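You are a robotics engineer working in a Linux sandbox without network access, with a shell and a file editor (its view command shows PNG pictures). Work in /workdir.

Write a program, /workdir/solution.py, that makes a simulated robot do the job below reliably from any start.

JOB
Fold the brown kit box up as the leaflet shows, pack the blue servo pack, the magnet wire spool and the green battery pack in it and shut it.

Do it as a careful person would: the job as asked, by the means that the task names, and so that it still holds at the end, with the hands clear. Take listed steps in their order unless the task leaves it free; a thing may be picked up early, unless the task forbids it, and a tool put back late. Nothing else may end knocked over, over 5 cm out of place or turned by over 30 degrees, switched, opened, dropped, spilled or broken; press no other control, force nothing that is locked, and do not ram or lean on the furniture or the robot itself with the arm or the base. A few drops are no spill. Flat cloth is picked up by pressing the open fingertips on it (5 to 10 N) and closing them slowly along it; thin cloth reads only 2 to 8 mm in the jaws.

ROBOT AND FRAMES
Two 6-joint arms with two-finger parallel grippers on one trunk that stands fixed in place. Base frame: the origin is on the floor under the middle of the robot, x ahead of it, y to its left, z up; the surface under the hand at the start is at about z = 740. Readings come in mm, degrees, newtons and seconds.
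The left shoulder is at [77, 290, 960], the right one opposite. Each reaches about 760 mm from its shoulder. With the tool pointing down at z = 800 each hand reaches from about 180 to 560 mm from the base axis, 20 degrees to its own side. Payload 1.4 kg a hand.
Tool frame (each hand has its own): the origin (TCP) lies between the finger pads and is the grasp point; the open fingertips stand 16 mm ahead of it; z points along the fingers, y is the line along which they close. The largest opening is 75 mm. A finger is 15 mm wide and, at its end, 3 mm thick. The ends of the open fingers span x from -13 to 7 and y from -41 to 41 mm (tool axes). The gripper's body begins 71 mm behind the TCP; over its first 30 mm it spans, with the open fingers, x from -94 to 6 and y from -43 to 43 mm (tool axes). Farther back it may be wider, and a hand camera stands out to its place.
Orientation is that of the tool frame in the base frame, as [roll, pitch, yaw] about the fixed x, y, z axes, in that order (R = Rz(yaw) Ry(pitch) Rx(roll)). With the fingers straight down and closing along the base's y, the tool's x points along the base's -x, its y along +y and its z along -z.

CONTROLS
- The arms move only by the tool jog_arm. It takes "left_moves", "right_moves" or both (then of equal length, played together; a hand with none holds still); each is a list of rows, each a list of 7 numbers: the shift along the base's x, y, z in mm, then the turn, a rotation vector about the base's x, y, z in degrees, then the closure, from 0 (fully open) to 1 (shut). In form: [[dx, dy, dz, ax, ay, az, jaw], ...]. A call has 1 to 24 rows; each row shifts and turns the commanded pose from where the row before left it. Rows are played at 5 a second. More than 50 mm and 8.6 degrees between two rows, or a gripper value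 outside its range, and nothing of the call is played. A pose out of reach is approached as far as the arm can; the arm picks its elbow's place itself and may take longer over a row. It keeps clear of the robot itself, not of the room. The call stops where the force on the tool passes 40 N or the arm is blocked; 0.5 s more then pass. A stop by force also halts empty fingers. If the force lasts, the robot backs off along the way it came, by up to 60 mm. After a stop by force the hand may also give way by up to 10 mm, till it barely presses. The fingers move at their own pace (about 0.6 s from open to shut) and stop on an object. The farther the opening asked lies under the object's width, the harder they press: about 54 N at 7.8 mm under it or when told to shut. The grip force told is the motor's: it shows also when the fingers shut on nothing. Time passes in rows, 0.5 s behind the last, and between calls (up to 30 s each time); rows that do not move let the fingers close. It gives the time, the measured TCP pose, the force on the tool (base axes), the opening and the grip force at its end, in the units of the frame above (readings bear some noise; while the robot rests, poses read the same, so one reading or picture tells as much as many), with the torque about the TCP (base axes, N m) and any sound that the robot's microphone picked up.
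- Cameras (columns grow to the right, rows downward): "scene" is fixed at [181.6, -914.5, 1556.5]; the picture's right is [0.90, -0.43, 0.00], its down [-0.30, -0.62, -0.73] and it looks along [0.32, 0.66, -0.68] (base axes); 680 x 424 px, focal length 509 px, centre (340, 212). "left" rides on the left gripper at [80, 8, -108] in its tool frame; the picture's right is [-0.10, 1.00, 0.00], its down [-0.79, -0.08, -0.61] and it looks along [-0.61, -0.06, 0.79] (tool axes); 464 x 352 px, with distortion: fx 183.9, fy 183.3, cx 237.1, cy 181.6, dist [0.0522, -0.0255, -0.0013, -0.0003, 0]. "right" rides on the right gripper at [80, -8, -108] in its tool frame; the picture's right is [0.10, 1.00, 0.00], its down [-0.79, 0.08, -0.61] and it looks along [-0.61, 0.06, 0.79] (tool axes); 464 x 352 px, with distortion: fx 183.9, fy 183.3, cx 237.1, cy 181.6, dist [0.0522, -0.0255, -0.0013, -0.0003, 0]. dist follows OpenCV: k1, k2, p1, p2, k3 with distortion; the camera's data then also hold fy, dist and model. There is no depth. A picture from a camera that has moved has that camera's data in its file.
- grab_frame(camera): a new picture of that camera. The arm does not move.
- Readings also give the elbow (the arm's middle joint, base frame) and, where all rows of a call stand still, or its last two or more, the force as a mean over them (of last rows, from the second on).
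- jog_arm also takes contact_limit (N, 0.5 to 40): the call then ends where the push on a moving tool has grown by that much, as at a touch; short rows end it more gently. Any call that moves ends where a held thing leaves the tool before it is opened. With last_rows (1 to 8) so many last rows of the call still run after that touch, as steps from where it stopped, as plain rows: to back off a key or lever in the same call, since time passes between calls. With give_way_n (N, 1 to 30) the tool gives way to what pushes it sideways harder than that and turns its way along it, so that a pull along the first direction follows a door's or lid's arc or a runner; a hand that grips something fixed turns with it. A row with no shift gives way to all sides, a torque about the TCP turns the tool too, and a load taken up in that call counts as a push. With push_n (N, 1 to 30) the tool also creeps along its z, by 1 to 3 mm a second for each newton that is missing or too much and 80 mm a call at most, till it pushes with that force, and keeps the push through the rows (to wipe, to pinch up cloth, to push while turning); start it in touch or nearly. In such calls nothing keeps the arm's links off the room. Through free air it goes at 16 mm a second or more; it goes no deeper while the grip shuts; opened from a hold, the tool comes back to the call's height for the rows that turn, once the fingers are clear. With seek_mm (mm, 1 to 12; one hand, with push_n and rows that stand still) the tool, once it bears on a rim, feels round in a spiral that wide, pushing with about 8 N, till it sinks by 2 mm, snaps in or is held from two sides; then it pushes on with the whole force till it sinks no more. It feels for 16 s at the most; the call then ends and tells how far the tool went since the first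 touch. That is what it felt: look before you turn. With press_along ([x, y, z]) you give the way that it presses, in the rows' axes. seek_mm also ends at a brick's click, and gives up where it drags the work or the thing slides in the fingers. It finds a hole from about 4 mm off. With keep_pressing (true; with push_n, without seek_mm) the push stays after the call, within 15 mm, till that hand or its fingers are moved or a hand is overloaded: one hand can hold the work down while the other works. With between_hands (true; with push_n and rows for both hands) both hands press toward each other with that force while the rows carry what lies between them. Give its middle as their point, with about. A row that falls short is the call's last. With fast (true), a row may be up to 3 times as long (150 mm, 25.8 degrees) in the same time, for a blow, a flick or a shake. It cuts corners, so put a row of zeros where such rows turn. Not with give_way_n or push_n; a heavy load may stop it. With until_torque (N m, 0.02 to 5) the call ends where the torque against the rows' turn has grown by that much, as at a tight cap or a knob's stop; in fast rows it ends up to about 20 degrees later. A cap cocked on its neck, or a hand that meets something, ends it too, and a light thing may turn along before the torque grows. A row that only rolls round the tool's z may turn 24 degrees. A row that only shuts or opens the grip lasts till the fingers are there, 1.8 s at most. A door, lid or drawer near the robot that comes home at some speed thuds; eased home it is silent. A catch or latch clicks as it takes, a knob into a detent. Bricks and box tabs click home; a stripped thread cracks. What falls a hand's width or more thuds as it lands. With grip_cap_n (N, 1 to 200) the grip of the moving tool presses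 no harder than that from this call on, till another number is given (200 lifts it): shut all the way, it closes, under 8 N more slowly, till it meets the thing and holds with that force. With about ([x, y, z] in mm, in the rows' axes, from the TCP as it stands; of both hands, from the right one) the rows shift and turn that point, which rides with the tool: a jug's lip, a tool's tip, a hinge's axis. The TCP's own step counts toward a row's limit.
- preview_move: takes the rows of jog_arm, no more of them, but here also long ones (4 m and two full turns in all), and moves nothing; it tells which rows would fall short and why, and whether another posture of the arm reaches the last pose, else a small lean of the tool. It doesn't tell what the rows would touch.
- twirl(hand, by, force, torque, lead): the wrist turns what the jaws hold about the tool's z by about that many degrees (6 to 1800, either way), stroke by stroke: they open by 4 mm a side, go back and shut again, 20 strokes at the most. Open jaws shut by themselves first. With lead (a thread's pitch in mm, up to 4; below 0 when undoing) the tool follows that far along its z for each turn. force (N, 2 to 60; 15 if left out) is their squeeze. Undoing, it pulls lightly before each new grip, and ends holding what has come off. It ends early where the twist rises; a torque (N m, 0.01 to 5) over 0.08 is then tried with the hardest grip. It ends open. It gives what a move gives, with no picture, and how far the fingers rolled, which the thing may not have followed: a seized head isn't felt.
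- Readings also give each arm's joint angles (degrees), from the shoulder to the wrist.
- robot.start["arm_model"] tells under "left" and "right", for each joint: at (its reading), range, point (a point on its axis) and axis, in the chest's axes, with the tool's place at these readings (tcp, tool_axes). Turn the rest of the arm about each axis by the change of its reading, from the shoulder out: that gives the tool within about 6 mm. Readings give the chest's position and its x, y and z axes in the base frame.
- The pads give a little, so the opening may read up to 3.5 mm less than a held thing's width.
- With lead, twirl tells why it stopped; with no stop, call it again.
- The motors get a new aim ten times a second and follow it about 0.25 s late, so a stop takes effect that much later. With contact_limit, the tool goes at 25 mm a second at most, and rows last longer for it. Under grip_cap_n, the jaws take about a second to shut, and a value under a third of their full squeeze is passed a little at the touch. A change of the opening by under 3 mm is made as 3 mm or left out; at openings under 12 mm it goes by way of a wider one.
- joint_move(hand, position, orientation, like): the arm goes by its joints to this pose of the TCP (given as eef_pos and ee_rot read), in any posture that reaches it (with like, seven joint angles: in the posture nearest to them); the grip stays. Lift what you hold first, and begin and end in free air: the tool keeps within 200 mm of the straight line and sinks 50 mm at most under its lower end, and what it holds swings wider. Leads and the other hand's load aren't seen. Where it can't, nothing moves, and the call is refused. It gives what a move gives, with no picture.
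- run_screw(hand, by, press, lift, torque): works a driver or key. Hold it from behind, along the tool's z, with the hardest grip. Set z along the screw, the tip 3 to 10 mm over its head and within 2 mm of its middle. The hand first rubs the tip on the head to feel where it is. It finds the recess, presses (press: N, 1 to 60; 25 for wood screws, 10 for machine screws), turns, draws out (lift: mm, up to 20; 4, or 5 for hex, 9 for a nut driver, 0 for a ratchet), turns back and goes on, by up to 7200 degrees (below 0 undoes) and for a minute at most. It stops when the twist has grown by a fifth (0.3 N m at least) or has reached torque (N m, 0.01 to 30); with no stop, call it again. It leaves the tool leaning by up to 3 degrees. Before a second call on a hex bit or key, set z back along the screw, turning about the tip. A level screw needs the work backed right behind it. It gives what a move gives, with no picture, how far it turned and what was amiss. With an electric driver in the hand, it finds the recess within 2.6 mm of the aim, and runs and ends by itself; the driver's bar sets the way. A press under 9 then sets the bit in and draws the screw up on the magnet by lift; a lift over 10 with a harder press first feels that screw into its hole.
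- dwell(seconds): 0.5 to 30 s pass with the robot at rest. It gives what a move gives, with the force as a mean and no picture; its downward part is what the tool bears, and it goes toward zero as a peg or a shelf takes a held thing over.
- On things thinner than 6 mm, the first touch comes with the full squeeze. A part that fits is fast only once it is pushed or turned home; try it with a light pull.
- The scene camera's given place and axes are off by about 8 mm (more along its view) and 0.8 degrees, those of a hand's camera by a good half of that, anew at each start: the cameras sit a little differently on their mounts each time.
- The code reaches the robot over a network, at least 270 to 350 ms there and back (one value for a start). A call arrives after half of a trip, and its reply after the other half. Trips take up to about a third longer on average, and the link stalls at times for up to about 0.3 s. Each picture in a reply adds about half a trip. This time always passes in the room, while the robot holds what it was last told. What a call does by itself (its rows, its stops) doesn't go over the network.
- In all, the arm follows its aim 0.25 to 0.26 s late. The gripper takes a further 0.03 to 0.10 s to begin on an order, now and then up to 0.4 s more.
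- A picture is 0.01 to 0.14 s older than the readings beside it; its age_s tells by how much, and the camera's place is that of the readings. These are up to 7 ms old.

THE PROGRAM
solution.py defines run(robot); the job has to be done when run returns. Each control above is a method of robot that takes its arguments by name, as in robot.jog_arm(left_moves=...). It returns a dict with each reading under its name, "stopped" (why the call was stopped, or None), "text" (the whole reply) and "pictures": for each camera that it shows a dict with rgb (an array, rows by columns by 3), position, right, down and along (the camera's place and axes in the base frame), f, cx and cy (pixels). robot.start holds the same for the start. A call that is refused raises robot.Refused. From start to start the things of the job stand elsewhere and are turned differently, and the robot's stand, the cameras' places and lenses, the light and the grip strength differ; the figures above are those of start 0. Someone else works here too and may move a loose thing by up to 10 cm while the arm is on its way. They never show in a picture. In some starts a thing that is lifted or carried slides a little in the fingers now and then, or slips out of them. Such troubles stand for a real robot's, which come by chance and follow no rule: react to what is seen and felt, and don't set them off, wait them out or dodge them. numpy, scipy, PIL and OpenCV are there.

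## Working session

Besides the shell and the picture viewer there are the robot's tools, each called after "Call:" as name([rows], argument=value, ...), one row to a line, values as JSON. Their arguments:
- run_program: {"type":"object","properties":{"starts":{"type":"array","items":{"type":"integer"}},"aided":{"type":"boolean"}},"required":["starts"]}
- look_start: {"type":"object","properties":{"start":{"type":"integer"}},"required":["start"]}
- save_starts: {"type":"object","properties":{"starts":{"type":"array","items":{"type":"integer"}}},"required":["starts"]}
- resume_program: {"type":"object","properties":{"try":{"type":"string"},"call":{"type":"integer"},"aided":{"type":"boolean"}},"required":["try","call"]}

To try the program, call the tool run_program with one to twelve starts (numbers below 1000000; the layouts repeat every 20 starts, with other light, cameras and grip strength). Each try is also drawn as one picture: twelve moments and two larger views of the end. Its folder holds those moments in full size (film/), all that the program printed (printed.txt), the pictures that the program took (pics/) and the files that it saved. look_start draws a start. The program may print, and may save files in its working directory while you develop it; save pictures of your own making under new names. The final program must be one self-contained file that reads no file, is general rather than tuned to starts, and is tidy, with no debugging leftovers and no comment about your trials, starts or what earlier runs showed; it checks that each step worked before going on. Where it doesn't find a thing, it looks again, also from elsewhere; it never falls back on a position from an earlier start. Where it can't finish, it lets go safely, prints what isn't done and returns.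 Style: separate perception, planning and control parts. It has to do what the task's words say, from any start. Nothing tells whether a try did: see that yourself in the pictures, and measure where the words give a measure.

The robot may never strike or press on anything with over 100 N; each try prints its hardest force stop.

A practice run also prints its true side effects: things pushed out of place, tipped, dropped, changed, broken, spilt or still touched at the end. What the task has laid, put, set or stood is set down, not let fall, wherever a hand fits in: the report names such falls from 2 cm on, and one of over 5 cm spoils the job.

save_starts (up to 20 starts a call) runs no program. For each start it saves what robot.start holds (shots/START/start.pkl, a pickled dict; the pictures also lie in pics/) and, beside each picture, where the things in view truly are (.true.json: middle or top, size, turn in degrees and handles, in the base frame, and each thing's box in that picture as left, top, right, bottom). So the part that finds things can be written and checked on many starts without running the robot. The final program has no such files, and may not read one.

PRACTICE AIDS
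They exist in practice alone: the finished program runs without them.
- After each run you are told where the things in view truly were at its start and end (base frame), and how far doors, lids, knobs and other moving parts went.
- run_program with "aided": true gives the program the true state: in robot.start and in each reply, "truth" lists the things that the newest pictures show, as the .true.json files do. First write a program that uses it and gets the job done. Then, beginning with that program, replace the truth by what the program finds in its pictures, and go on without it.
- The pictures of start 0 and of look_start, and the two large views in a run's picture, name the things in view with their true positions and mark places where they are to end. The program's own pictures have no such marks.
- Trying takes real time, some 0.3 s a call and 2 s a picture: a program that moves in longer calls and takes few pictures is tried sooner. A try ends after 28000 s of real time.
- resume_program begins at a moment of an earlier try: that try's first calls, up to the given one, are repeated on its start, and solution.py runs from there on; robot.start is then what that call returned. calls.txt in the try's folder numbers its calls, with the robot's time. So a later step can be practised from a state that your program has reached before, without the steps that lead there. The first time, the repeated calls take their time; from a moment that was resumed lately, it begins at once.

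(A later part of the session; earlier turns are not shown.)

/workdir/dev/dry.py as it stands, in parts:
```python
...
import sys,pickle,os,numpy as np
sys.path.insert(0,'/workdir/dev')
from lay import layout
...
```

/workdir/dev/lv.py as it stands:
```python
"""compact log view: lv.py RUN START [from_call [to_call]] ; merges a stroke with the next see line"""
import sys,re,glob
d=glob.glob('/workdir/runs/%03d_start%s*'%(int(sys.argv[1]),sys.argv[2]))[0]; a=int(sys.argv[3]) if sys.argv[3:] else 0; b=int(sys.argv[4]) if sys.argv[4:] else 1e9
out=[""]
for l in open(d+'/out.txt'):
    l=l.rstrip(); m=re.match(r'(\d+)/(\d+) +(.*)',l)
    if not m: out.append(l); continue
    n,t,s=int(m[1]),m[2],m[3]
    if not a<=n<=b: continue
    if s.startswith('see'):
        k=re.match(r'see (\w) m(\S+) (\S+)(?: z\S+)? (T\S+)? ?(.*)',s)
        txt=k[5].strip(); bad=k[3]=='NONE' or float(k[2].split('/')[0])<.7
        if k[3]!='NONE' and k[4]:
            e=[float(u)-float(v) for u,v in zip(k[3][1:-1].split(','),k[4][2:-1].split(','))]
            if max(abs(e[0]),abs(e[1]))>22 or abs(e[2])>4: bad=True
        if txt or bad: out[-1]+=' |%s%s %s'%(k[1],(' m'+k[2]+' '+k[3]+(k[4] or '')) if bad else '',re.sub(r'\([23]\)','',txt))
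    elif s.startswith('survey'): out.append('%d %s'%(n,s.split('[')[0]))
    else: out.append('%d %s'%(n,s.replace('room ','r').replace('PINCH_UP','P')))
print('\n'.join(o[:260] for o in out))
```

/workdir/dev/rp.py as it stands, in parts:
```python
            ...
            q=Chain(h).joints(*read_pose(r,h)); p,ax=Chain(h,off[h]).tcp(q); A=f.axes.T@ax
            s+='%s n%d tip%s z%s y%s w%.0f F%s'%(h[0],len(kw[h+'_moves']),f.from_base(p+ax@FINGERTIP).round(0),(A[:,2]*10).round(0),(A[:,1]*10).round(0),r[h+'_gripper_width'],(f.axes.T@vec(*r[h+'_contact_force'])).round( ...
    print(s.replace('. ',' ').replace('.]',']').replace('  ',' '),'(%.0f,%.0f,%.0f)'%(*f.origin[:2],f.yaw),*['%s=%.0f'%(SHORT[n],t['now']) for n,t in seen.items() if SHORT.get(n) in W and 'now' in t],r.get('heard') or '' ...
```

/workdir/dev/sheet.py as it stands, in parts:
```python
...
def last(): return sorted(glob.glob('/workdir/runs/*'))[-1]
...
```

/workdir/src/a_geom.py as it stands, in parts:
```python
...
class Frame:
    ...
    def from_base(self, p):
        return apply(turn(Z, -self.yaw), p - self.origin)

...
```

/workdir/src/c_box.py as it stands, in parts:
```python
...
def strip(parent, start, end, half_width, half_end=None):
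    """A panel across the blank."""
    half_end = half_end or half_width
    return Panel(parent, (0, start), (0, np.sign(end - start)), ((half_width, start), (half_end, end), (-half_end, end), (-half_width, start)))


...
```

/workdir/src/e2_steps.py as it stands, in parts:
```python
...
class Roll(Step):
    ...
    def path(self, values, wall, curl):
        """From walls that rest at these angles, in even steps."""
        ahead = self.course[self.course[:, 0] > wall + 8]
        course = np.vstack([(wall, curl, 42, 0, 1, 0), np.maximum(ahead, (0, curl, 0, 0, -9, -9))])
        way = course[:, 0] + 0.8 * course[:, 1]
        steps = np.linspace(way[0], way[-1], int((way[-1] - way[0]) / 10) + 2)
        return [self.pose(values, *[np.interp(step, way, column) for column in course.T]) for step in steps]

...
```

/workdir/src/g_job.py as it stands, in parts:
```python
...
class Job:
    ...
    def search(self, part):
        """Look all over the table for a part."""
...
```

Call:
run_program(starts=[12,15,17,18,3,6], aided=true)

```text
start 12: the program ran to its end; ended at 731 s after 293 calls; force stops 0; side effects: none; picture: runs/062_start12/film.png
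truly, at the start (base frame, mm): brown kit box middle [298.0, 78.0, 741.0], turned -145.0 degrees; blue servo pack middle [551.0, 172.0, 752.0], turned 88.0 degrees; brown kit box inside top [299.0, 77.0, 743.0], turned -145.0 degrees; magnet wire spool middle [535.0, 24.0, 751.0], turned -67.0 degrees; green battery pack middle [553.0, -116.0, 751.0], turned 123.0 degrees; brown kit box right back ear middle [266.0, -65.0, 741.0], turned to 0.0 degrees (shut 90.0, open 0.0); brown kit box right lid wing middle [330.0, -139.0, 741.0], turned to 0.0 degrees (shut 90.0, open 0.0); brown kit box right side middle [209.0, 16.0, 741.0], turned to -0.0 degrees (shut 90.0, open 0.0); brown kit box back wall middle [355.0, -3.0, 741.0], turned to -0.0 degrees (shut 90.0, open 0.0); brown kit box lid middle [409.0, -80.0, 741.0], turned to 0.0 degrees (shut 90.0, open 0.0); brown kit box front wall middle [241.0, 160.0, 741.0], turned to -0.0 degrees (shut 90.0, open 0.0); brown kit box wall top middle [225.0, 183.0, 741.0], turned to -0.0 degrees (shut 90.0, open 0.0); brown kit box left front ear middle [329.0, 223.0, 741.0], turned to -0.0 degrees (shut 90.0, open 0.0); brown kit box inner wall middle [209.0, 205.0, 741.0], turned to 0.0 degrees (shut 90.0, open 0.0); brown kit box left side middle [387.0, 140.0, 741.0], turned to -0.0 degrees (shut 90.0, open 0.0); brown kit box right front ear middle [151.0, 99.0, 741.0], turned to -0.0 degrees (shut 90.0, open 0.0)
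truly, at the end (base frame, mm): brown kit box middle [269.0, -33.0, 741.0], turned 135.0 degrees; blue servo pack middle [551.0, 172.0, 752.0], turned 88.0 degrees; brown kit box inside top [268.0, -34.0, 743.0], turned 135.0 degrees; magnet wire spool middle [535.0, 24.0, 751.0], turned -67.0 degrees; green battery pack middle [575.0, -115.0, 751.0], turned 107.0 degrees; brown kit box left back ear middle [259.0, -127.0, 769.0], turned to 85.1 degrees (shut 90.0, open 0.0); brown kit box left side middle [331.0, -95.0, 766.0], turned to 82.6 degrees (shut 90.0, open 0.0); brown kit box right front ear middle [276.0, 104.0, 764.0], turned to -1.5 degrees (shut 90.0, open 0.0); brown kit box back wall middle [199.0, -103.0, 742.0], turned to 0.0 degrees (shut 90.0, open 0.0); brown kit box right side middle [205.0, 33.0, 765.0], turned to 71.0 degrees (shut 90.0, open 0.0); brown kit box left front ear middle [363.0, -23.0, 770.0], turned to 85.0 degrees (shut 90.0, open 0.0); brown kit box left lid wing middle [198.0, -241.0, 742.0], turned to 0.4 degrees (shut 90.0, open 0.0); brown kit box front wall middle [340.0, 37.0, 742.0], turned to 0.4 degrees (shut 90.0, open 0.0); brown kit box wall top middle [360.0, 56.0, 743.0], turned to 19.8 degrees (shut 90.0, open 0.0); brown kit box inner wall middle [378.0, 74.0, 752.0], turned to -1.1 degrees (shut 90.0, open 0.0); brown kit box right back ear middle [164.0, -42.0, 773.0], turned to 69.4 degrees (shut 90.0, open 0.0)
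truly, parts that move: brown kit box right back ear turns from 90 (shut) to 0 (open) degrees: 0 at the start, -1.4 to 158.2 on the way, 69.4 at the end; brown kit box right lid wing turns from 90 (shut) to 0 (open) degrees: 0 at the start, -0.3 to 0.6 on the way, 0.1 at the end; brown kit box right side turns from 90 (shut) to 0 (open) degrees: -0 at the start, -0 to 133.6 on the way, 71 at the end; brown kit box back wall turns from 90 (shut) to 0 (open) degrees: -0 at the start, -5.5 to 2.3 on the way, 0 at the end; brown kit box lid turns from 90 (shut) to 0 (open) degrees: 0 at the start, -0.3 to 4.9 on the way, -0.2 at the end; brown kit box front wall turns from 90 (shut) to 0 (open) degrees: -0 at the start, -0.2 to 1 on the way, 0.4 at the end; brown kit box wall top turns from 90 (shut) to 0 (open) degrees: -0 at the start, -0.1 to 45.8 on the way, 19.8 at the end; brown kit box left front ear turns from 90 (shut) to 0 (open) degrees: -0 at the start, -13.2 to 117.5 on the way, 85 at the end

start 15: the program ran to its end; ended at 681 s after 265 calls; force stops 0; side effects: none; picture: runs/062_start15/film.png
truly, at the start (base frame, mm): brown kit box middle [370.0, 62.0, 741.0], turned -179.0 degrees; blue servo pack middle [599.0, 108.0, 752.0], turned 80.0 degrees; brown kit box inside top [370.0, 60.0, 743.0], turned -179.0 degrees; magnet wire spool middle [598.0, -19.0, 751.0], turned 16.0 degrees; green battery pack middle [564.0, -115.0, 751.0], turned -117.0 degrees; brown kit box right lid wing middle [276.0, -137.0, 741.0], turned to 0.0 degrees (shut 90.0, open 0.0); brown kit box right front ear middle [259.0, 160.0, 741.0], turned to -0.0 degrees (shut 90.0, open 0.0); brown kit box front wall middle [368.0, 161.0, 741.0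], turned to -0.0 degrees (shut 90.0, open 0.0); brown kit box lid middle [374.0, -132.0, 741.0], turned to 0.0 degrees (shut 90.0, open 0.0); brown kit box wall top middle [367.0, 189.0, 741.0], turned to -0.0 degrees (shut 90.0, open 0.0); brown kit box right side middle [261.0, 59.0, 741.0], turned to -0.0 degrees (shut 90.0, open 0.0); brown kit box right back ear middle [264.0, -39.0, 741.0], turned to 0.0 degrees (shut 90.0, open 0.0); brown kit box inner wall middle [367.0, 216.0, 741.0], turned to 0.0 degrees (shut 90.0, open 0.0); brown kit box back wall middle [372.0, -38.0, 741.0], turned to -0.0 degrees (shut 90.0, open 0.0); brown kit box lid flap middle [376.0, -221.0, 741.0], turned to 0.0 degrees (shut 90.0, open 0.0); brown kit box left lid wing middle [472.0, -133.0, 741.0], turned to 0.0 degrees (shut 90.0, open 0.0)
truly, at the end (base frame, mm): brown kit box middle [353.0, 14.0, 741.0], turned 120.0 degrees; blue servo pack middle [599.0, 108.0, 752.0], turned 80.0 degrees; brown kit box inside top [352.0, 13.0, 743.0], turned 120.0 degrees; magnet wire spool middle [598.0, -19.0, 751.0], turned 16.0 degrees; green battery pack middle [564.0, -115.0, 751.0], turned -117.0 degrees; brown kit box left side middle [397.0, -62.0, 766.0], turned to 81.7 degrees (shut 90.0, open 0.0); brown kit box left back ear middle [319.0, -75.0, 770.0], turned to 85.1 degrees (shut 90.0, open 0.0); brown kit box right front ear middle [392.0, 147.0, 763.0], turned to -0.6 degrees (shut 90.0, open 0.0); brown kit box left front ear middle [445.0, -1.0, 770.0], turned to 87.1 degrees (shut 90.0, open 0.0); brown kit box right side middle [305.0, 97.0, 763.0], turned to 60.2 degrees (shut 90.0, open 0.0); brown kit box back wall middle [267.0, -36.0, 742.0], turned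 to 0.0 degrees (shut 90.0, open 0.0); brown kit box left lid wing middle [232.0, -169.0, 742.0], turned to 1.2 degrees (shut 90.0, open 0.0); brown kit box front wall middle [439.0, 63.0, 742.0], turned to 0.6 degrees (shut 90.0, open 0.0); brown kit box inner wall middle [485.0, 89.0, 755.0], turned to 11.7 degrees (shut 90.0, open 0.0); brown kit box wall top middle [463.0, 77.0, 743.0], turned to 14.8 degrees (shut 90.0, open 0.0); brown kit box right back ear middle [253.0, 40.0, 776.0], turned to 83.6 degrees (shut 90.0, open 0.0)
truly, parts that move: brown kit box right lid wing turns from 90 (shut) to 0 (open) degrees: 0 at the start, 0 to 0.5 on the way, 0.5 at the end; brown kit box right front ear turns from 90 (shut) to 0 (open) degrees: -0 at the start, -7.6 to 1 on the way, -0.6 at the end; brown kit box front wall turns from 90 (shut) to 0 (open) degrees: -0 at the start, -0.5 to 1.4 on the way, 0.6 at the end; brown kit box lid turns from 90 (shut) to 0 (open) degrees: 0 at the start, 0 to 4.7 on the way, -0 at the end; brown kit box wall top turns from 90 (shut) to 0 (open) degrees: -0 at the start, -0.1 to 39.4 on the way, 14.8 at the end; brown kit box right side turns from 90 (shut) to 0 (open) degrees: -0 at the start, -0 to 138.2 on the way, 60.2 at the end; brown kit box right back ear turns from 90 (shut) to 0 (open) degrees: 0 at the start, -7.5 to 156.8 on the way, 83.6 at the end; brown kit box inner wall turns from 90 (shut) to 0 (open) degrees: 0 at the start, -0.4 to 30.2 on the way, 11.7 at the end

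start 17: the program ran to its end; ended at 209 s after 93 calls; force stops 0; side effects: none; picture: runs/062_start17/film.png
truly, at the start (base frame, mm): brown kit box middle [336.0, 55.0, 741.0], turned -176.0 degrees; blue servo pack middle [580.0, 123.0, 752.0], turned 176.0 degrees; brown kit box inside top [336.0, 53.0, 743.0], turned -176.0 degrees; magnet wire spool middle [584.0, 33.0, 751.0], turned 9.0 degrees; green battery pack middle [589.0, -62.0, 751.0], turned -92.0 degrees; blue tray middle [329.0, -570.0, 757.0], turned -90.0 degrees; folded blue t-shirt middle [396.0, -350.0, 771.0], turned -89.0 degrees; folded blue t-shirt middle [399.0, -346.0, 750.0], turned -91.0 degrees; brown kit box inner wall middle [326.0, 209.0, 741.0], turned to 0.0 degrees (shut 90.0, open 0.0); brown kit box wall top middle [328.0, 182.0, 741.0], turned to -0.0 degrees (shut 90.0, open 0.0); brown kit box front wall middle [329.0, 154.0, 741.0], turned to -0.0 degrees (shut 90.0, open 0.0); brown kit box left front ear middle [438.0, 162.0, 741.0], turned to -0.0 degrees (shut 90.0, open 0.0); red t-shirt middle [345.0, 402.0, 775.0], its own corners (two of the hem, then the upper outer ends) [[300.0, 396.0, 743.0], [340.0, 389.0, 741.0], [391.0, 329.0, 741.0], [325.0, 503.0, 741.0]], the middle of its top edge [399.0, 416.0, 747.0], 20% lying open; yellow tray middle [532.0, -570.0, 755.0], turned -90.0 degrees; brown kit box right front ear middle [221.0, 148.0, 741.0], turned to -0.0 degrees (shut 90.0, open 0.0); brown kit box left side middle [444.0, 62.0, 741.0], turned to -0.0 degrees (shut 90.0, open 0.0)
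truly, at the end (base frame, mm): brown kit box middle [299.0, 37.0, 741.0], turned -173.0 degrees; blue servo pack middle [580.0, 123.0, 752.0], turned 176.0 degrees; brown kit box inside top [300.0, 35.0, 743.0], turned -173.0 degrees; magnet wire spool middle [584.0, 33.0, 751.0], turned 9.0 degrees; green battery pack middle [589.0, -62.0, 751.0], turned -92.0 degrees; brown kit box left side middle [403.0, 49.0, 756.0], turned to 35.0 degrees (shut 90.0, open 0.0); brown kit box left front ear middle [391.0, 149.0, 756.0], turned to -0.0 degrees (shut 90.0, open 0.0); brown kit box left back ear middle [414.0, -49.0, 756.0], turned to 0.0 degrees (shut 90.0, open 0.0); brown kit box front wall middle [288.0, 136.0, 742.0], turned to 0.2 degrees (shut 90.0, open 0.0); brown kit box back wall middle [311.0, -62.0, 741.0], turned to 0.0 degrees (shut 90.0, open 0.0); brown kit box wall top middle [285.0, 163.0, 742.0], turned to -0.0 degrees (shut 90.0, open 0.0); folded blue t-shirt middle [395.0, -352.0, 771.0], turned -85.0 degrees; brown kit box inner wall middle [282.0, 191.0, 742.0], turned to -0.0 degrees (shut 90.0, open 0.0); folded blue t-shirt middle [399.0, -347.0, 750.0], turned -87.0 degrees; brown kit box lid flap middle [332.0, -244.0, 741.0], turned to -0.0 degrees (shut 90.0, open 0.0); brown kit box left lid wing middle [419.0, -147.0, 742.0], turned to 0.1 degrees (shut 90.0, open 0.0)
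truly, parts that move: brown kit box inner wall turns from 90 (shut) to 0 (open) degrees: 0 at the start, 0 to 0 on the way, -0 at the end; brown kit box wall top turns from 90 (shut) to 0 (open) degrees: -0 at the start, -0 to -0 on the way, -0 at the end; brown kit box front wall turns from 90 (shut) to 0 (open) degrees: -0 at the start, -0 to 0.5 on the way, 0.2 at the end; brown kit box left front ear turns from 90 (shut) to 0 (open) degrees: -0 at the start, -0 to -0 on the way, -0 at the end; brown kit box right front ear turns from 90 (shut) to 0 (open) degrees: -0 at the start, -0 to 0.4 on the way, 0.4 at the end; brown kit box left side turns from 90 (shut) to 0 (open) degrees: -0 at the start, -0 to 71.7 on the way, 35 at the end; brown kit box lid flap turns from 90 (shut) to 0 (open) degrees: 0 at the start, 0 to 0 on the way, -0 at the end; brown kit box right lid wing turns from 90 (shut) to 0 (open) degrees: 0 at the start, 0 to 0 on the way, 0 at the end

start 18: the program ran to its end; ended at 496 s after 202 calls; force stops 0; side effects: none; picture: runs/062_start18/film.png
truly, at the start (base frame, mm): brown kit box middle [295.0, -95.0, 741.0], turned -161.0 degrees; blue servo pack middle [525.0, -1.0, 752.0], turned -90.0 degrees; brown kit box inside top [296.0, -97.0, 743.0], turned -161.0 degrees; magnet wire spool middle [513.0, -101.0, 751.0], turned 90.0 degrees; green battery pack middle [550.0, -216.0, 751.0], turned 132.0 degrees; brown kit box back wall middle [328.0, -189.0, 741.0], turned to -0.0 degrees (shut 90.0, open 0.0); brown kit box lid middle [358.0, -278.0, 741.0], turned to 0.0 degrees (shut 90.0, open 0.0); brown kit box wall top middle [254.0, 25.0, 741.0], turned to -0.0 degrees (shut 90.0, open 0.0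); brown kit box inner wall middle [245.0, 51.0, 741.0], turned to 0.0 degrees (shut 90.0, open 0.0); brown kit box front wall middle [263.0, -2.0, 741.0], turned to -0.0 degrees (shut 90.0, open 0.0); brown kit box right back ear middle [225.0, -224.0, 741.0], turned to 0.0 degrees (shut 90.0, open 0.0); brown kit box right lid wing middle [267.0, -313.0, 741.0], turned to 0.0 degrees (shut 90.0, open 0.0); brown kit box left front ear middle [365.0, 35.0, 741.0], turned to -0.0 degrees (shut 90.0, open 0.0); brown kit box left lid wing middle [452.0, -249.0, 741.0], turned to 0.0 degrees (shut 90.0, open 0.0); brown kit box left back ear middle [430.0, -153.0, 741.0], turned to 0.0 degrees (shut 90.0, open 0.0); brown kit box lid flap middle [388.0, -363.0, 741.0], turned to 0.0 degrees (shut 90.0, open 0.0)
truly, at the end (base frame, mm): brown kit box middle [369.0, -115.0, 742.0], turned -178.0 degrees; blue servo pack middle [525.0, -1.0, 752.0], turned -90.0 degrees; brown kit box inside top [369.0, -117.0, 743.0], turned -178.0 degrees; magnet wire spool middle [513.0, -101.0, 751.0], turned 90.0 degrees; green battery pack middle [550.0, -216.0, 751.0], turned 132.0 degrees; brown kit box inner wall middle [363.0, 39.0, 745.0], turned to -0.3 degrees (shut 90.0, open 0.0); brown kit box wall top middle [364.0, 12.0, 742.0], turned to 6.5 degrees (shut 90.0, open 0.0); brown kit box front wall middle [365.0, -16.0, 742.0], turned to -0.0 degrees (shut 90.0, open 0.0); brown kit box right front ear middle [276.0, -18.0, 765.0], turned to -0.2 degrees (shut 90.0, open 0.0); brown kit box left front ear middle [461.0, -11.0, 763.0], turned to 0.1 degrees (shut 90.0, open 0.0); brown kit box right side middle [279.0, -118.0, 766.0], turned to 77.5 degrees (shut 90.0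, open 0.0); red t-shirt middle [295.0, 251.0, 775.0], its own corners (two of the hem, then the upper outer ends) [[250.0, 246.0, 743.0], [290.0, 239.0, 741.0], [341.0, 179.0, 741.0], [275.0, 353.0, 741.0]], the middle of its top edge [349.0, 266.0, 747.0], 20% lying open; brown kit box left side middle [465.0, -112.0, 763.0], turned to 60.3 degrees (shut 90.0, open 0.0); brown kit box right back ear middle [309.0, -191.0, 771.0], turned to 84.1 degrees (shut 90.0, open 0.0); brown kit box left back ear middle [444.0, -188.0, 776.0], turned to 82.0 degrees (shut 90.0, open 0.0); brown kit box back wall middle [372.0, -214.0, 742.0], turned to -0.0 degrees (shut 90.0, open 0.0)
truly, parts that move: brown kit box back wall turns from 90 (shut) to 0 (open) degrees: -0 at the start, -1.2 to 0.4 on the way, -0 at the end; brown kit box lid turns from 90 (shut) to 0 (open) degrees: 0 at the start, -0.1 to 0 on the way, 0 at the end; brown kit box wall top turns from 90 (shut) to 0 (open) degrees: -0 at the start, -0.5 to 6.5 on the way, 6.5 at the end; brown kit box inner wall turns from 90 (shut) to 0 (open) degrees: 0 at the start, -1.1 to 0.9 on the way, -0.3 at the end; brown kit box front wall turns from 90 (shut) to 0 (open) degrees: -0 at the start, -1.6 to 0.9 on the way, -0 at the end; brown kit box right back ear turns from 90 (shut) to 0 (open) degrees: 0 at the start, -7.3 to 156.9 on the way, 84.1 at the end; brown kit box right lid wing turns from 90 (shut) to 0 (open) degrees: 0 at the start, 0 to 0.2 on the way, 0.2 at the end; brown kit box left front ear turns from 90 (shut) to 0 (open) degrees: -0 at the start, -5.7 to 0.2 on the way, 0.1 at the end

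start 3: the program ran to its end; ended at 708 s after 318 calls; force stops 0; side effects: kit box is still touched; picture: runs/062_start3/film.png
truly, at the start (base frame, mm): brown kit box middle [342.0, 32.0, 741.0], turned 155.0 degrees; blue servo pack middle [526.0, 123.0, 752.0], turned 157.0 degrees; brown kit box inside top [341.0, 31.0, 743.0], turned 155.0 degrees; magnet wire spool middle [520.0, -8.0, 751.0], turned -102.0 degrees; green battery pack middle [545.0, -137.0, 751.0], turned -77.0 degrees; brown kit box back wall middle [300.0, -58.0, 741.0], turned to -0.0 degrees (shut 90.0, open 0.0); brown kit box lid middle [261.0, -143.0, 741.0], turned to 0.0 degrees (shut 90.0, open 0.0); brown kit box left back ear middle [399.0, -103.0, 741.0], turned to 0.0 degrees (shut 90.0, open 0.0); brown kit box left lid wing middle [349.0, -187.0, 741.0], turned to 0.0 degrees (shut 90.0, open 0.0); brown kit box right back ear middle [202.0, -12.0, 741.0], turned to 0.0 degrees (shut 90.0, open 0.0); brown kit box right lid wing middle [171.0, -105.0, 741.0], turned to 0.0 degrees (shut 90.0, open 0.0); brown kit box left side middle [441.0, -13.0, 741.0], turned to -0.0 degrees (shut 90.0, open 0.0); brown kit box lid flap middle [224.0, -224.0, 741.0], turned to 0.0 degrees (shut 90.0, open 0.0); brown kit box right front ear middle [286.0, 169.0, 741.0], turned to -0.0 degrees (shut 90.0, open 0.0); brown kit box right side middle [243.0, 78.0, 741.0], turned to -0.0 degrees (shut 90.0, open 0.0); brown kit box front wall middle [384.0, 123.0, 741.0], turned to -0.0 degrees (shut 90.0, open 0.0)
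truly, at the end (base frame, mm): brown kit box middle [379.0, 5.0, 741.0], turned 175.0 degrees; blue servo pack middle [563.0, 107.0, 752.0], turned 135.0 degrees; brown kit box inside top [379.0, 3.0, 743.0], turned 175.0 degrees; magnet wire spool middle [520.0, -8.0, 751.0], turned -102.0 degrees; green battery pack middle [545.0, -137.0, 751.0], turned -77.0 degrees; brown kit box inner wall middle [386.0, 88.0, 797.0], turned to 62.7 degrees (shut 90.0, open 0.0); brown kit box back wall middle [370.0, -94.0, 741.0], turned to 0.1 degrees (shut 90.0, open 0.0); brown kit box wall top middle [388.0, 110.0, 783.0], turned to 40.4 degrees (shut 90.0, open 0.0); brown kit box right back ear middle [310.0, -64.0, 771.0], turned to 83.6 degrees (shut 90.0, open 0.0); brown kit box front wall middle [387.0, 94.0, 761.0], turned to 50.8 degrees (shut 90.0, open 0.0); brown kit box left back ear middle [436.0, -76.0, 772.0], turned to 82.9 degrees (shut 90.0, open 0.0); brown kit box right front ear middle [325.0, 83.0, 771.0], turned to 84.8 degrees (shut 90.0, open 0.0); brown kit box left front ear middle [447.0, 73.0, 773.0], turned to 84.0 degrees (shut 90.0, open 0.0); brown kit box right side middle [290.0, 13.0, 766.0], turned to 78.2 degrees (shut 90.0, open 0.0); brown kit box left side middle [469.0, -4.0, 765.0], turned to 75.1 degrees (shut 90.0, open 0.0); brown kit box lid middle [361.0, -188.0, 742.0], turned to -0.1 degrees (shut 90.0, open 0.0)
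truly, parts that move: brown kit box back wall turns from 90 (shut) to 0 (open) degrees: -0 at the start, -8.5 to 3.3 on the way, 0.1 at the end; brown kit box lid turns from 90 (shut) to 0 (open) degrees: 0 at the start, -0.3 to 6.4 on the way, -0.1 at the end; brown kit box left back ear turns from 90 (shut) to 0 (open) degrees: 0 at the start, -1.5 to 140.1 on the way, 82.9 at the end; brown kit box left lid wing turns from 90 (shut) to 0 (open) degrees: 0 at the start, 0 to 0.9 on the way, 0.8 at the end; brown kit box right back ear turns from 90 (shut) to 0 (open) degrees: 0 at the start, -11 to 158.2 on the way, 83.6 at the end; brown kit box right lid wing turns from 90 (shut) to 0 (open) degrees: 0 at the start, 0 to 0.5 on the way, 0.4 at the end; brown kit box left side turns from 90 (shut) to 0 (open) degrees: -0 at the start, -0 to 134.5 on the way, 75.1 at the end; brown kit box lid flap turns from 90 (shut) to 0 (open) degrees: 0 at the start, 0 to 0.8 on the way, 0.7 at the end

start 6: the program ran to its end; ended at 495 s after 190 calls; force stops 0; side effects: none; picture: runs/062_start6/film.png
truly, at the start (base frame, mm): brown kit box middle [327.0, -20.0, 741.0], turned -177.0 degrees; blue servo pack middle [599.0, 72.0, 752.0], turned -62.0 degrees; brown kit box inside top [327.0, -22.0, 743.0], turned -177.0 degrees; magnet wire spool middle [586.0, -22.0, 751.0], turned 109.0 degrees; green battery pack middle [574.0, -161.0, 751.0], turned 86.0 degrees; brown kit box lid middle [338.0, -213.0, 741.0], turned to 0.0 degrees (shut 90.0, open 0.0); brown kit box back wall middle [332.0, -119.0, 741.0], turned to -0.0 degrees (shut 90.0, open 0.0); brown kit box left lid wing middle [436.0, -211.0, 741.0], turned to 0.0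 degrees (shut 90.0, open 0.0); brown kit box right lid wing middle [240.0, -221.0, 741.0], turned to 0.0 degrees (shut 90.0, open 0.0); brown kit box left back ear middle [441.0, -113.0, 741.0], turned to 0.0 degrees (shut 90.0, open 0.0); brown kit box inner wall middle [318.0, 134.0, 741.0], turned to 0.0 degrees (shut 90.0, open 0.0); brown kit box lid flap middle [342.0, -302.0, 741.0], turned to 0.0 degrees (shut 90.0, open 0.0); brown kit box wall top middle [320.0, 107.0, 741.0], turned to -0.0 degrees (shut 90.0, open 0.0); brown kit box right back ear middle [224.0, -125.0, 741.0], turned to 0.0 degrees (shut 90.0, open 0.0); brown kit box front wall middle [321.0, 79.0, 741.0], turned to -0.0 degrees (shut 90.0, open 0.0); red t-shirt middle [345.0, 301.0, 775.0], its own corners (two of the hem, then the upper outer ends) [[300.0, 296.0, 743.0], [340.0, 289.0, 741.0], [391.0, 229.0, 741.0], [325.0, 403.0, 741.0]], the middle of its top edge [399.0, 316.0, 747.0], 20% lying open
truly, at the end (base frame, mm): brown kit box middle [307.0, -88.0, 743.0], turned 115.0 degrees; blue servo pack middle [599.0, 72.0, 752.0], turned -62.0 degrees; brown kit box inside top [306.0, -88.0, 744.0], turned 115.0 degrees; magnet wire spool middle [586.0, -22.0, 751.0], turned 109.0 degrees; green battery pack middle [574.0, -161.0, 751.0], turned 86.0 degrees; brown kit box left side middle [345.0, -168.0, 768.0], turned to 77.0 degrees (shut 90.0, open 0.0); brown kit box right front ear middle [358.0, 40.0, 764.0], turned to 1.2 degrees (shut 90.0, open 0.0); brown kit box left front ear middle [400.0, -111.0, 774.0], turned to 84.4 degrees (shut 90.0, open 0.0); brown kit box left back ear middle [266.0, -176.0, 773.0], turned to 83.0 degrees (shut 90.0, open 0.0);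 brown kit box front wall middle [397.0, -45.0, 743.0], turned to 0.7 degrees (shut 90.0, open 0.0); brown kit box wall top middle [422.0, -34.0, 744.0], turned to 23.6 degrees (shut 90.0, open 0.0); brown kit box right side middle [267.0, -2.0, 764.0], turned to 66.0 degrees (shut 90.0, open 0.0); brown kit box inner wall middle [444.0, -23.0, 756.0], turned to 1.6 degrees (shut 90.0, open 0.0); brown kit box back wall middle [217.0, -130.0, 742.0], turned to -0.8 degrees (shut 90.0, open 0.0); brown kit box right back ear middle [211.0, -56.0, 775.0], turned to 84.8 degrees (shut 90.0, open 0.0); brown kit box left lid wing middle [172.0, -260.0, 741.0], turned to 0.6 degrees (shut 90.0, open 0.0)
truly, parts that move: brown kit box lid turns from 90 (shut) to 0 (open) degrees: 0 at the start, -0.1 to 0.4 on the way, 0.4 at the end; brown kit box back wall turns from 90 (shut) to 0 (open) degrees: -0 at the start, -1.3 to 0.4 on the way, -0.8 at the end; brown kit box left lid wing turns from 90 (shut) to 0 (open) degrees: 0 at the start, 0 to 0.6 on the way, 0.6 at the end; brown kit box right lid wing turns from 90 (shut) to 0 (open) degrees: 0 at the start, 0 to 0.4 on the way, 0.4 at the end; brown kit box left back ear turns from 90 (shut) to 0 (open) degrees: 0 at the start, -3.1 to 156 on the way, 83 at the end; brown kit box inner wall turns from 90 (shut) to 0 (open) degrees: 0 at the start, -1.2 to 15.9 on the way, 1.6 at the end; brown kit box lid flap turns from 90 (shut) to 0 (open) degrees: 0 at the start, 0 to 0.3 on the way, 0.3 at the end; brown kit box wall top turns from 90 (shut) to 0 (open) degrees: -0 at the start, -0.4 to 53 on the way, 23.6 at the end
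```

```bash
cd /workdir; python - <<'E'
import re
s=open('dev/lv.py').read()
s=s.replace("    elif s.startswith('survey')","    elif s.startswith('plant'): out[-1]+=' <'+re.sub(r'[a-z]+ |F.*|n1 ','',s).strip()+'>'\n    elif re.match(r'[lr] g\\[',s):\n        if len(sys.argv)>5: out.append('%d %s'%(n,re.sub(r'\\.(?=[ \\]])|(?<=\\[) +','',re.sub(' +',' ',s))))\n    elif s.startswith('survey')")
s=s.replace("o[:260]","o[:170]")
open('dev/lv.py','w').write(s)
E
for s in 17 15 18; do echo "-- $s"; python dev/lv.py 062 $s 23; done
```

```text
-- 17

25 P far side l 180 19 9 r20 <12 12 10> |l fs 14/6(6) |l fs 9/6
34 P far side l 180 18 9 r19 <18 18 18> |l fs 16/8(6) |l fs 11/8
43 P far side l 180 17 9 r19 <18 18 18> |l fs 16/7(6) |l fs 11/7
52 P far side l 180 19 9 r19 <18 20 19 n3> |l fs 18/7(6) |l fs 11/7
63 P far side l 180 19 9 r20 <18 18 21> |l fs 18/8(5) |l fs 12/8
72 P far side l 180 19 9 r20 <18 18 20> |l fs 20/12(5) |l fs 15/12
81 P far side l 180 22 9 r21 <19 19 19> |l fs 26/23(4)
88 P far side l 180 22 8 r22 <22 22 23> |l fs 38/35
93 ABORT Failed('the far side is not folded')
93 end fs=35 cpu 15
-- 15

25 P near side l 0 -27 16 r23 <12 16 15 n2> |l ns 3/4(8) |l ns 1/4
35 P near side l 0 -20 15 r23 <12 12 9> |l ns 12/11(8) |l ns 12/11
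44 P near side l 0 -27 15 r23 <18 18 14> |l ns 20/17(8) |l ns 16/17
54 P near side l 0 -24 16 r23 <19 19 19> |l ns 32/29(5) |l ns 27/29
63 P near side l 0 -23 19 r22 <22 22 21> |l ns 41/40(4)
70 P near side l 0 -17 23 r22 <27 27 25> |l ns 75/76
76 station (397,59,1) -> (357,106,11) 10>17 4s
78 TOW  l ['near side', (75.0), 0] -0 0 r24 |l ns 76/76
83 P far side l 180 16 9 r20 <12 12 16> |l fs 6/5(9) |l fs 3/5
92 P far side l 180 14 9 r19 <12 12 16> |l fs 5/7(9) |l fs 3/7
101 P far side l 180 14 9 r19 <12 13 16 n3> |l fs 23/24(5) |l fs 22/24
112 P far side l 180 15 9 r19 <20 20 25> |l fs 44/43
120 P far side l 180 15 9 r20 <28 24 25 n2> |l fs 74/75
129 P far side l 180 15 9 r20 <41 40 42 n3> |l fs 81/81
138 == snapshot 1
141 PRESS_DOWN  r -180 -14 -12 -92 -16 -20 r24
144 FOLD_EAR far back ear l 90 26 r24 81 0 |l fbe 76/74
151 FOLD_EAR far back ear l 90 17 r24 81 75 |l fbe 84/81
158 FOLD_EAR near back ear l -90 1 r17 75 0
160 STOP ('stopped in row 15 (left hand): the arm was blocked (hand on the other arm); the commanded pose is now the me
160 LETGO
162 NOTE [('right hand out of reach, approached as far as the arm can', 'row 2 (row 2: joint 6 at its end (1 is at the shoulder); short by
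162 STOP ('the right hand fell short: row 2 (row 2: joint 6 at its end (1 is at the shoulder); short by 23.0 mm and 5.0
162 LETGO |l m1.00/84 NONET(392,110,-3) ns 71/74(9) nbe 0/0(6) |l m1.00/58 NONET(392,110,-3) ns 71/74(9) nbe 0/0(6) |l ns 79/74 nbe -3/0
173 PRESS_DOWN  r -180 38 -24 3 9 -24 r17
176 FOLD_EAR far back ear l 90 13 r21 81 82 |l fbe 87/86
183 FOLD_EAR near back ear l -90 0 r23 74 0 |l nbe 85/85
192 P wall top l 180 -0 0 r24 <12 12 11> |l wt -2/1(9) iw -1/-0(8) fs 80/65 |l wt -2/1(6) iw -0/-0(7) fs 77/65
199 P wall top l 180 -4 -0 r24 <12 12 12> |l wt 7/7(9) iw -1/2(8) fs 74/65 |l wt 8/7(6) iw -0/2(7)
206 P wall top l 180 -5 -1 r24 <12 12 11> |l wt 17/13(8) iw -1/7(8) |l wt 17/13(6) iw -1/7(7)
213 P wall top l 180 -6 -0 r24 <16 16 15> |l wt 27/17(8) iw -1/12(8) |r wt 27(8) iw -1(8)
222 PRESS_DOWN  r -180 -1 -1 -12 1 1 r24 |l wt 28/17(5) iw -1/12(6)
225 FOLD_EAR far front ear l -90 0 r24 66 0 |l wt 27/17(4) iw -1/12(5) ffe 82/81 |l wt 27/17(4) iw -2/12(4)
232 FOLD_EAR far front ear l -90 0 r24 83 82 |l wt 27/17 iw -2/12(4) ffe 85/88 |l wt 27/17 iw -1/12
239 FOLD_EAR near front ear l 90 0 r24 77 0 |l m0.92/58 NONET(397,60,-11) wt 27/17 iw -1/12 ns 73(9) nfe 0/0(6) |l wt 27/17 iw -1/12 ns 70/63 nfe 2/0 |l wt 27/17 iw -1/12
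248 FOLD_EAR near front ear l 90 0 r24 66 1 |l wt 27/17 iw -1/12 ns 62/63 nfe -1/-2 |l wt 27/17 iw -1/12
255 FOLD_EAR near front ear l 90 0 r21 63 0 |l m0.83/66 NONET(353,14,-60) wt 27/15 iw -1/12 ns 59/60(9) nfe 0/-1(6) |l m0.92/58 NONET(353,14,-60) wt 27/15 iw -1/12 ns 59/
265 ABORT Failed('the near front ear is not folded')
265 end fs=82 fbe=85 ffe=87 ns=60 iw=12 wt=15 nbe=84 cpu 53
-- 18

25 P far side l 180 40 1 r21 <12 12 11> |l fs 17/12(5) |l fs 14/12(4) |l fs 10/12
36 P far side l 180 38 1 r21 <18 18 18> |l fs 28/24(4)
43 P far side l 180 29 1 r21 <22 22 23> |l fs 38/36
48 station (268,-114,21) -> (337,-111,-19) 8>22 2s
51 TOW  r ['far side', (38.0), 0] -0 0 r24 |r fs 41/43(4)
57 P far side r 0 -19 -6 r23 <28 28 31> |r fs 76/76
65 P near side r 180 -14 -0 r24 <12 12 10> |r ns 11/8(9) |r ns 8/8
74 P near side r 180 -14 -0 r24 <18 18 14> |r ns 15/12(9) |r ns 11/12
83 P near side r 180 -1 -0 r24 <18 18 15> |r ns 22/22(7) |r ns 20/22
92 P near side r 180 0 -0 r24 <20 20 18> |r ns 35/37(4) |r ns 34/37
102 P near side r 180 0 -0 r24 <24 24 24> |r ns 60/63
109 P near side r 180 0 -0 r24 <34 34 37> |r ns 75/78
115 == snapshot 1
118 PRESS_DOWN  l 135 -4 4 23 0 1 r24
121 FOLD_EAR far back ear r 90 0 r24 76 0 |r fbe 83/83
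126 station (357,-119,-20) -> (359,-115,4) 5>24 3s
130 TOW  r ['near side', (77.0), 180] -0 0 r24 |r ns 76/78
136 PRESS_DOWN  l 135 -26 20 -51 -27 26 r12
139 FOLD_EAR near back ear r -90 0 r16 76 0 |r nbe 86/85
148 P wall top r 180 15 8 r22 <12 12 11> |r wt 1/1(9) iw -1/-0(8) fs 75/60 |r wt 3/1(6) iw -0/-0(7) fs 73/60
155 P wall top r 180 15 8 r22 <12 12 9> |r wt 4/1(9) iw -2/-1(8) fs 71/60 |r wt 6/1(6) iw -1/-1(7) fs 69/60
162 P wall top r 180 15 8 r22 <12 12 10> |r wt 6/1(9) iw -2/-1(8) |r wt 7/1(6) iw -2/-1(7)
169 P wall top r 180 16 8 r22 <12 12 10> |r wt 8/1(9) iw -3/-1(8) |r wt 8/1(6) iw -3/-1(7)
176 P wall top r 180 15 8 r22 <12 12 11> |r wt 8/1(9) iw -4/-1(8) |r wt 8/1(6) iw -4/-1(7)
183 P wall top r 180 15 8 r21 <12 12 11> |r wt 9/2(9) iw -4/-0(8) |r wt 10/2(6) iw -4/-0(7) fbe 75/82
190 P wall top r 180 15 9 r21 <12 12 9> |r wt 11/6(9) iw -4/-1(8) fbe 75/82 |r wt 12/6(6) iw -4/-1(7) fbe 74/82
197 P wall top r 180 15 9 r21 <15 15 12> |r wt 13/6(9) iw -5/-0(8) fbe 74/82
202 ABORT Failed('the wall top is not folded')
202 end wt=6 ns=78 fs=60 nbe=84 fbe=82 cpu 34
```

```bash
cd /workdir && python - <<'E'
s=open('dev/rp.py').read()
s=s.replace("""s+='%s n%d tip%s z%s y%s w%.0f F%s'%(h[0],len(kw[h+'_moves']),f.from_base(p+ax@FINGERTIP).round(0),(A[:,2]*10).round(0),(A[:,1]*10).round(0),r[h+'_gripper_width'],""","""w=r[h+'_gripper_width']; s+='%s n%d %s%s z%s w%.0f/%.0f G%.0f F%s'%(h[0],len(kw[h+'_moves']),f.from_base(p+ax@(FINGERTIP-w/2*Y)).round(0),f.from_base(p+ax@(FINGERTIP+w/2*Y)).round(0),np.degrees(np.arcsin(A[:2,2])).round(0),w,75*(1-kw[h+'_moves'][-1][6]),r[h+'_finger_force'],""")
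s=s.replace("print(s.replace('. ',' ').replace('.]',']').replace('  ',' '),","if k=='jog_arm': print(re.sub(r'\\[ ','[',re.sub(' +',' ',s.replace('jog_','').replace('. ',' ').replace('.]',']'))),").replace("(r.get('stopped') or '')[:70]","(r.get('stopped') or '')[11:60]")
open('dev/rp.py','w').write(s)
E
python dev/rp.py 062 17 25 48 fs; echo; python dev/rp.py 061 17 23 45 fs;  python dev/lv.py 061 17 0 50
```

```text
26 l n10 [67 25 4][139 25 1] z[-2 9] w72/72 G0 F[-5 3 17] (336,55,4) fs=0  
27 l n5 [67 23 5][126 24 2] z[-2 8] w59/54 G11 F[6 -4 15] (337,55,3) fs=0  
28 l n14 [63 23 7][94 24 36] z[43 10] w43/44 G0 F[-0 -1 13] (339,55,3) fs=6  
29 l n13 [63 27 80][132 29 77] z[-2 9] w69/69 G0 F[-4 3 -1] (342,54,3) fs=6  
31 l n9 [77 38 99][126 -19 98] z[-0 1] w75/75 G0 F[4 -3 0] (342,54,3) fs=6  
33 l n10 [61 20 72][136 20 72] z[-0 9] w75/75 G0 F[-4 6 1] (342,54,3) fs=6  
35 l n10 [58 19 4][133 20 4] z[-0 9] w75/75 G0 F[2 -2 17] (342,54,3) fs=6  
36 l n5 [64 18 5][126 19 6] z[1 9] w62/61 G3 F[4 -2 12] (341,54,3) fs=9  
37 l n14 [68 17 6][100 19 39] z[44 8] w46/46 G0 F[3 -1 10] (339,53,3) fs=8  
38 l n13 [62 21 78][135 21 79] z[1 9] w73/73 G0 F[-3 3 0] (340,53,3) fs=8  
40 l n9 [76 34 103][124 -21 103] z[-0 0] w73/75 G0 F[4 -5 -0] (340,53,3) fs=8  
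42 l n10 [65 22 72][138 23 71] z[-0 10] w73/75 G0 F[-3 2 1] (340,53,3) fs=8  
44 l n10 [61 22 4][133 23 4] z[-0 9] w72/75 G0 F[3 -3 19] (340,53,3) fs=8  
45 l n5 [63 20 5][125 21 6] z[0 8] w62/61 G4 F[3 -1 14] (340,52,3) fs=10  
46 l n14 [71 18 7][102 22 39] z[45 9] w46/45 G0 F[3 -0 11] (336,51,3) fs=7  
47 l n13 [62 26 74][135 26 74] z[-0 10] w72/72 G0 F[-6 5 0] (336,50,3) fs=7  

23 r n22 [-78 -433 170][-72 -358 170] z[0 -0] w75/75 G0 F[3 0 1] (336,55,4)  
24 l n17 [62 24 69][137 24 69] z[-0 9] w75/75 G0 F[-5 4 -1] (336,55,4) fs=-0  
26 l n14 [67 24 4][125 25 1] z[-2 8] w58/54 G14 F[6 -2 19] (338,55,3) fs=0  
27 l n14 [70 22 5][101 23 36] z[44 8] w44/44 G0 F[1 -2 17] (336,54,4) fs=3  
28 l n13 [69 27 77][138 29 78] z[1 9] w70/69 G0 F[-4 3 1] (338,53,3) fs=3  
30 l n12 [14 -0 121][39 70 121] z[-0 0] w74/75 G0 F[4 -4 0] (338,53,3) fs=3  
32 l n12 [64 27 72][138 29 72] z[-1 10] w74/75 G0 F[-6 5 0] (338,53,3) fs=3  
34 l n14 [65 21 4][125 21 2] z[-2 8] w60/53 G13 F[7 -3 18] (339,54,3) fs=4  
35 l n14 [70 20 5][101 22 36] z[44 8] w43/44 G0 F[2 -2 17] (337,53,3) fs=15  
36 l n13 [68 24 77][137 25 78] z[0 9] w69/69 G0 F[-4 3 1] (338,52,3) fs=15  
38 l n9 [76 36 102][125 -20 101] z[-0 0] w75/75 G0 F[5 -3 1] (338,52,3) fs=15  
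40 l n10 [59 23 72][134 23 71] z[-1 9] w75/75 G0 F[-6 4 0] (338,52,3) fs=15  
42 l n14 [56 20 4][124 21 5] z[0 9] w68/60 G11 F[6 -3 17] (338,52,3) fs=17  
43 l n14 [74 18 6][104 20 37] z[45 7] w44/42 G6 F[5 -1 17] (327,49,4) fs=62  
44 l n13 [73 23 79][144 22 80] z[1 8] w71/71 G0 F[-4 4 0] (327,49,4) fs=30  

22 survey True (333,59,4) T(336,55,4) 
22 == snapshot 0
25 P far side l 180 19 9 r20 |l fs 7/3(8) |l fs -0/3
33 P far side l 180 20 9 r19 |l fs 19/15(5) |l fs 15/15
41 P far side l 180 17 9 r19 |l fs 33/30
47 P far side l 180 21 9 r21
```

```bash
cd /workdir && cat > /tmp/fs.py <<'E'
import sys; sys.path.insert(0,'/workdir/dev')
from data import *
rows=[]
for d in sorted(glob.glob('/workdir/runs/0[56]*')):
    if not os.path.exists(d+'/out.txt') or int(d.split('/')[-1][:3])<56: continue
    L=open(d+'/out.txt').read().splitlines(); last={}
    for i,l in enumerate(L):
        m=re.match(r'(\d+)/\d+ PINCH_UP (far|near) side (\w) (\d+) (\S+) (\S+)',l)
        if not m: continue
        key=m[2][0]+'s'
        for l2 in L[i+1:i+6]:
            k=re.search(key+r' \S+?/(-?\d+)',l2)
            if k and ' see ' in l2:
                if last.get(key,0)<2: rows.append('%s:%s%s%s,%s>%s'%(d.split('/')[-1].replace('_start','/')[1:],key[0],m[3],m[4][0],m[6],k[1]))
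                last[key]=int(k[1]); break
print(' '.join(rows))
E
python /tmp/fs.py; grep -n -A22 "def pinch_up" old/src8/f_ctrl.py old/src8/g_job.py | cut -d- -f3- | head -40
```

```text
60/1:fr0,-1>9 60/1:nr1,-10>15 60/10:nr1,-28>6 60/10:fl1,7>19 60/12:fl1,-0>24 60/17:fl1,9>7 60/18:fl1,1>16 60/3:nr1,-10>25 60/3:fr0,-2>19 60/6:fl1,8>19 60/6:nl0,8>18 60/9:fl1,10>19 60/9:nl0,14>7 61/12:fl1,-0>24 61/12:nl1,5>0 61/12:nl1,7>0 61/12:nl1,7>0 61/12:nl1,7>0 61/12:nl1,6>0 61/12:nl1,7>0 61/12:nl1,7>0 61/12:nl1,7>1 61/12:nl1,7>2 61/15:nl0,16>8 61/15:fl1,9>15 61/17:fl1,9>3 61/17:nl0,8>18 61/18:fl1,1>13 61/18:nr1,-4>17 62/12:fl1,-0>6 62/12:nl0,10>3 62/15:nl0,16>4 62/15:fl1,9>5 62/17:fl1,9>6 62/18:fl1,1>12 62/18:nr1,-0>8 62/3:nr1,-10>5 62/3:fr0,-2>1 62/3:fr0,-2>8 62/6:fl1,8>16 62/6:nl0,8>10
old/src8/g_job.py:65:    def pinch_up(self, c, stance, start, bend):
        """One stroke on a flap that stands at the angle start; with bend it is pushed right over."""
        rig, arm = self.rig, self.rig[stance.hand]
        reach = max(c.length * cos(start), 0) + CARD * sin(start)
        inside = 10 if start < 8 else min(FULL_GAP - 8 - reach, c.length, 38 if c is TOP else 99)
        lifting = lifting_path(c, inside, start, 55 if bend else 70)
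        angle, lean, gap = (values[0] for values in lifting)
        at = lambda lean, gap, force=None: c.pose(*stance.values, inside, lean, gap, force)
        wide = min(inside + reach + 10, FULL_GAP)
        flat = start < 8
        landing = at(-2 * flat, wide)
        arm.go(landing.raised(max(arm.goal[2], 20))).go(landing.raised(15)).go(landing, step=7).wait(1)
        arm.move(force=-PRESS * Z - 3 * c.out, torque=5 * flat * wide * c.along)
        arm.jaws(gap - 6).move(point=at(0, gap).point, rows=4)
        rig.play(grip_cap_n=16)
        slope = np.degrees(np.arcsin(arm.attitude[2, 1])) * np.sign(arm.attitude[:, 1] @ c.out)
        DEV(c.panel, 'start %.0f inside %.0f found %.1f slope %.0f to %.0f/%.0f' % (start, inside, arm.width - gap, slope, lifting[0][-1], lifting[1][-1]), WATCH())
        arm.move(torque=-330 * c.along, rows=1)
        for k, (angle, lean, gap) in enumerate(in_rows(lifting)):
            arm.go(at(lean + slope * (1 - lean / 60), gap, -PRESS * Z - 3 * c.out), gap=max(gap - 12, 0), rows=1)
            if SLOW and k % 3 == 2: rig.play(grip_cap_n=c.light_grip); DEV('      %.0f/%.0f w%.0f/%.0f' % (angle, lean, arm.width, gap), WATCH())
        arm.wait(1)
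        rig.play(grip_cap_n=c.light_grip)
```

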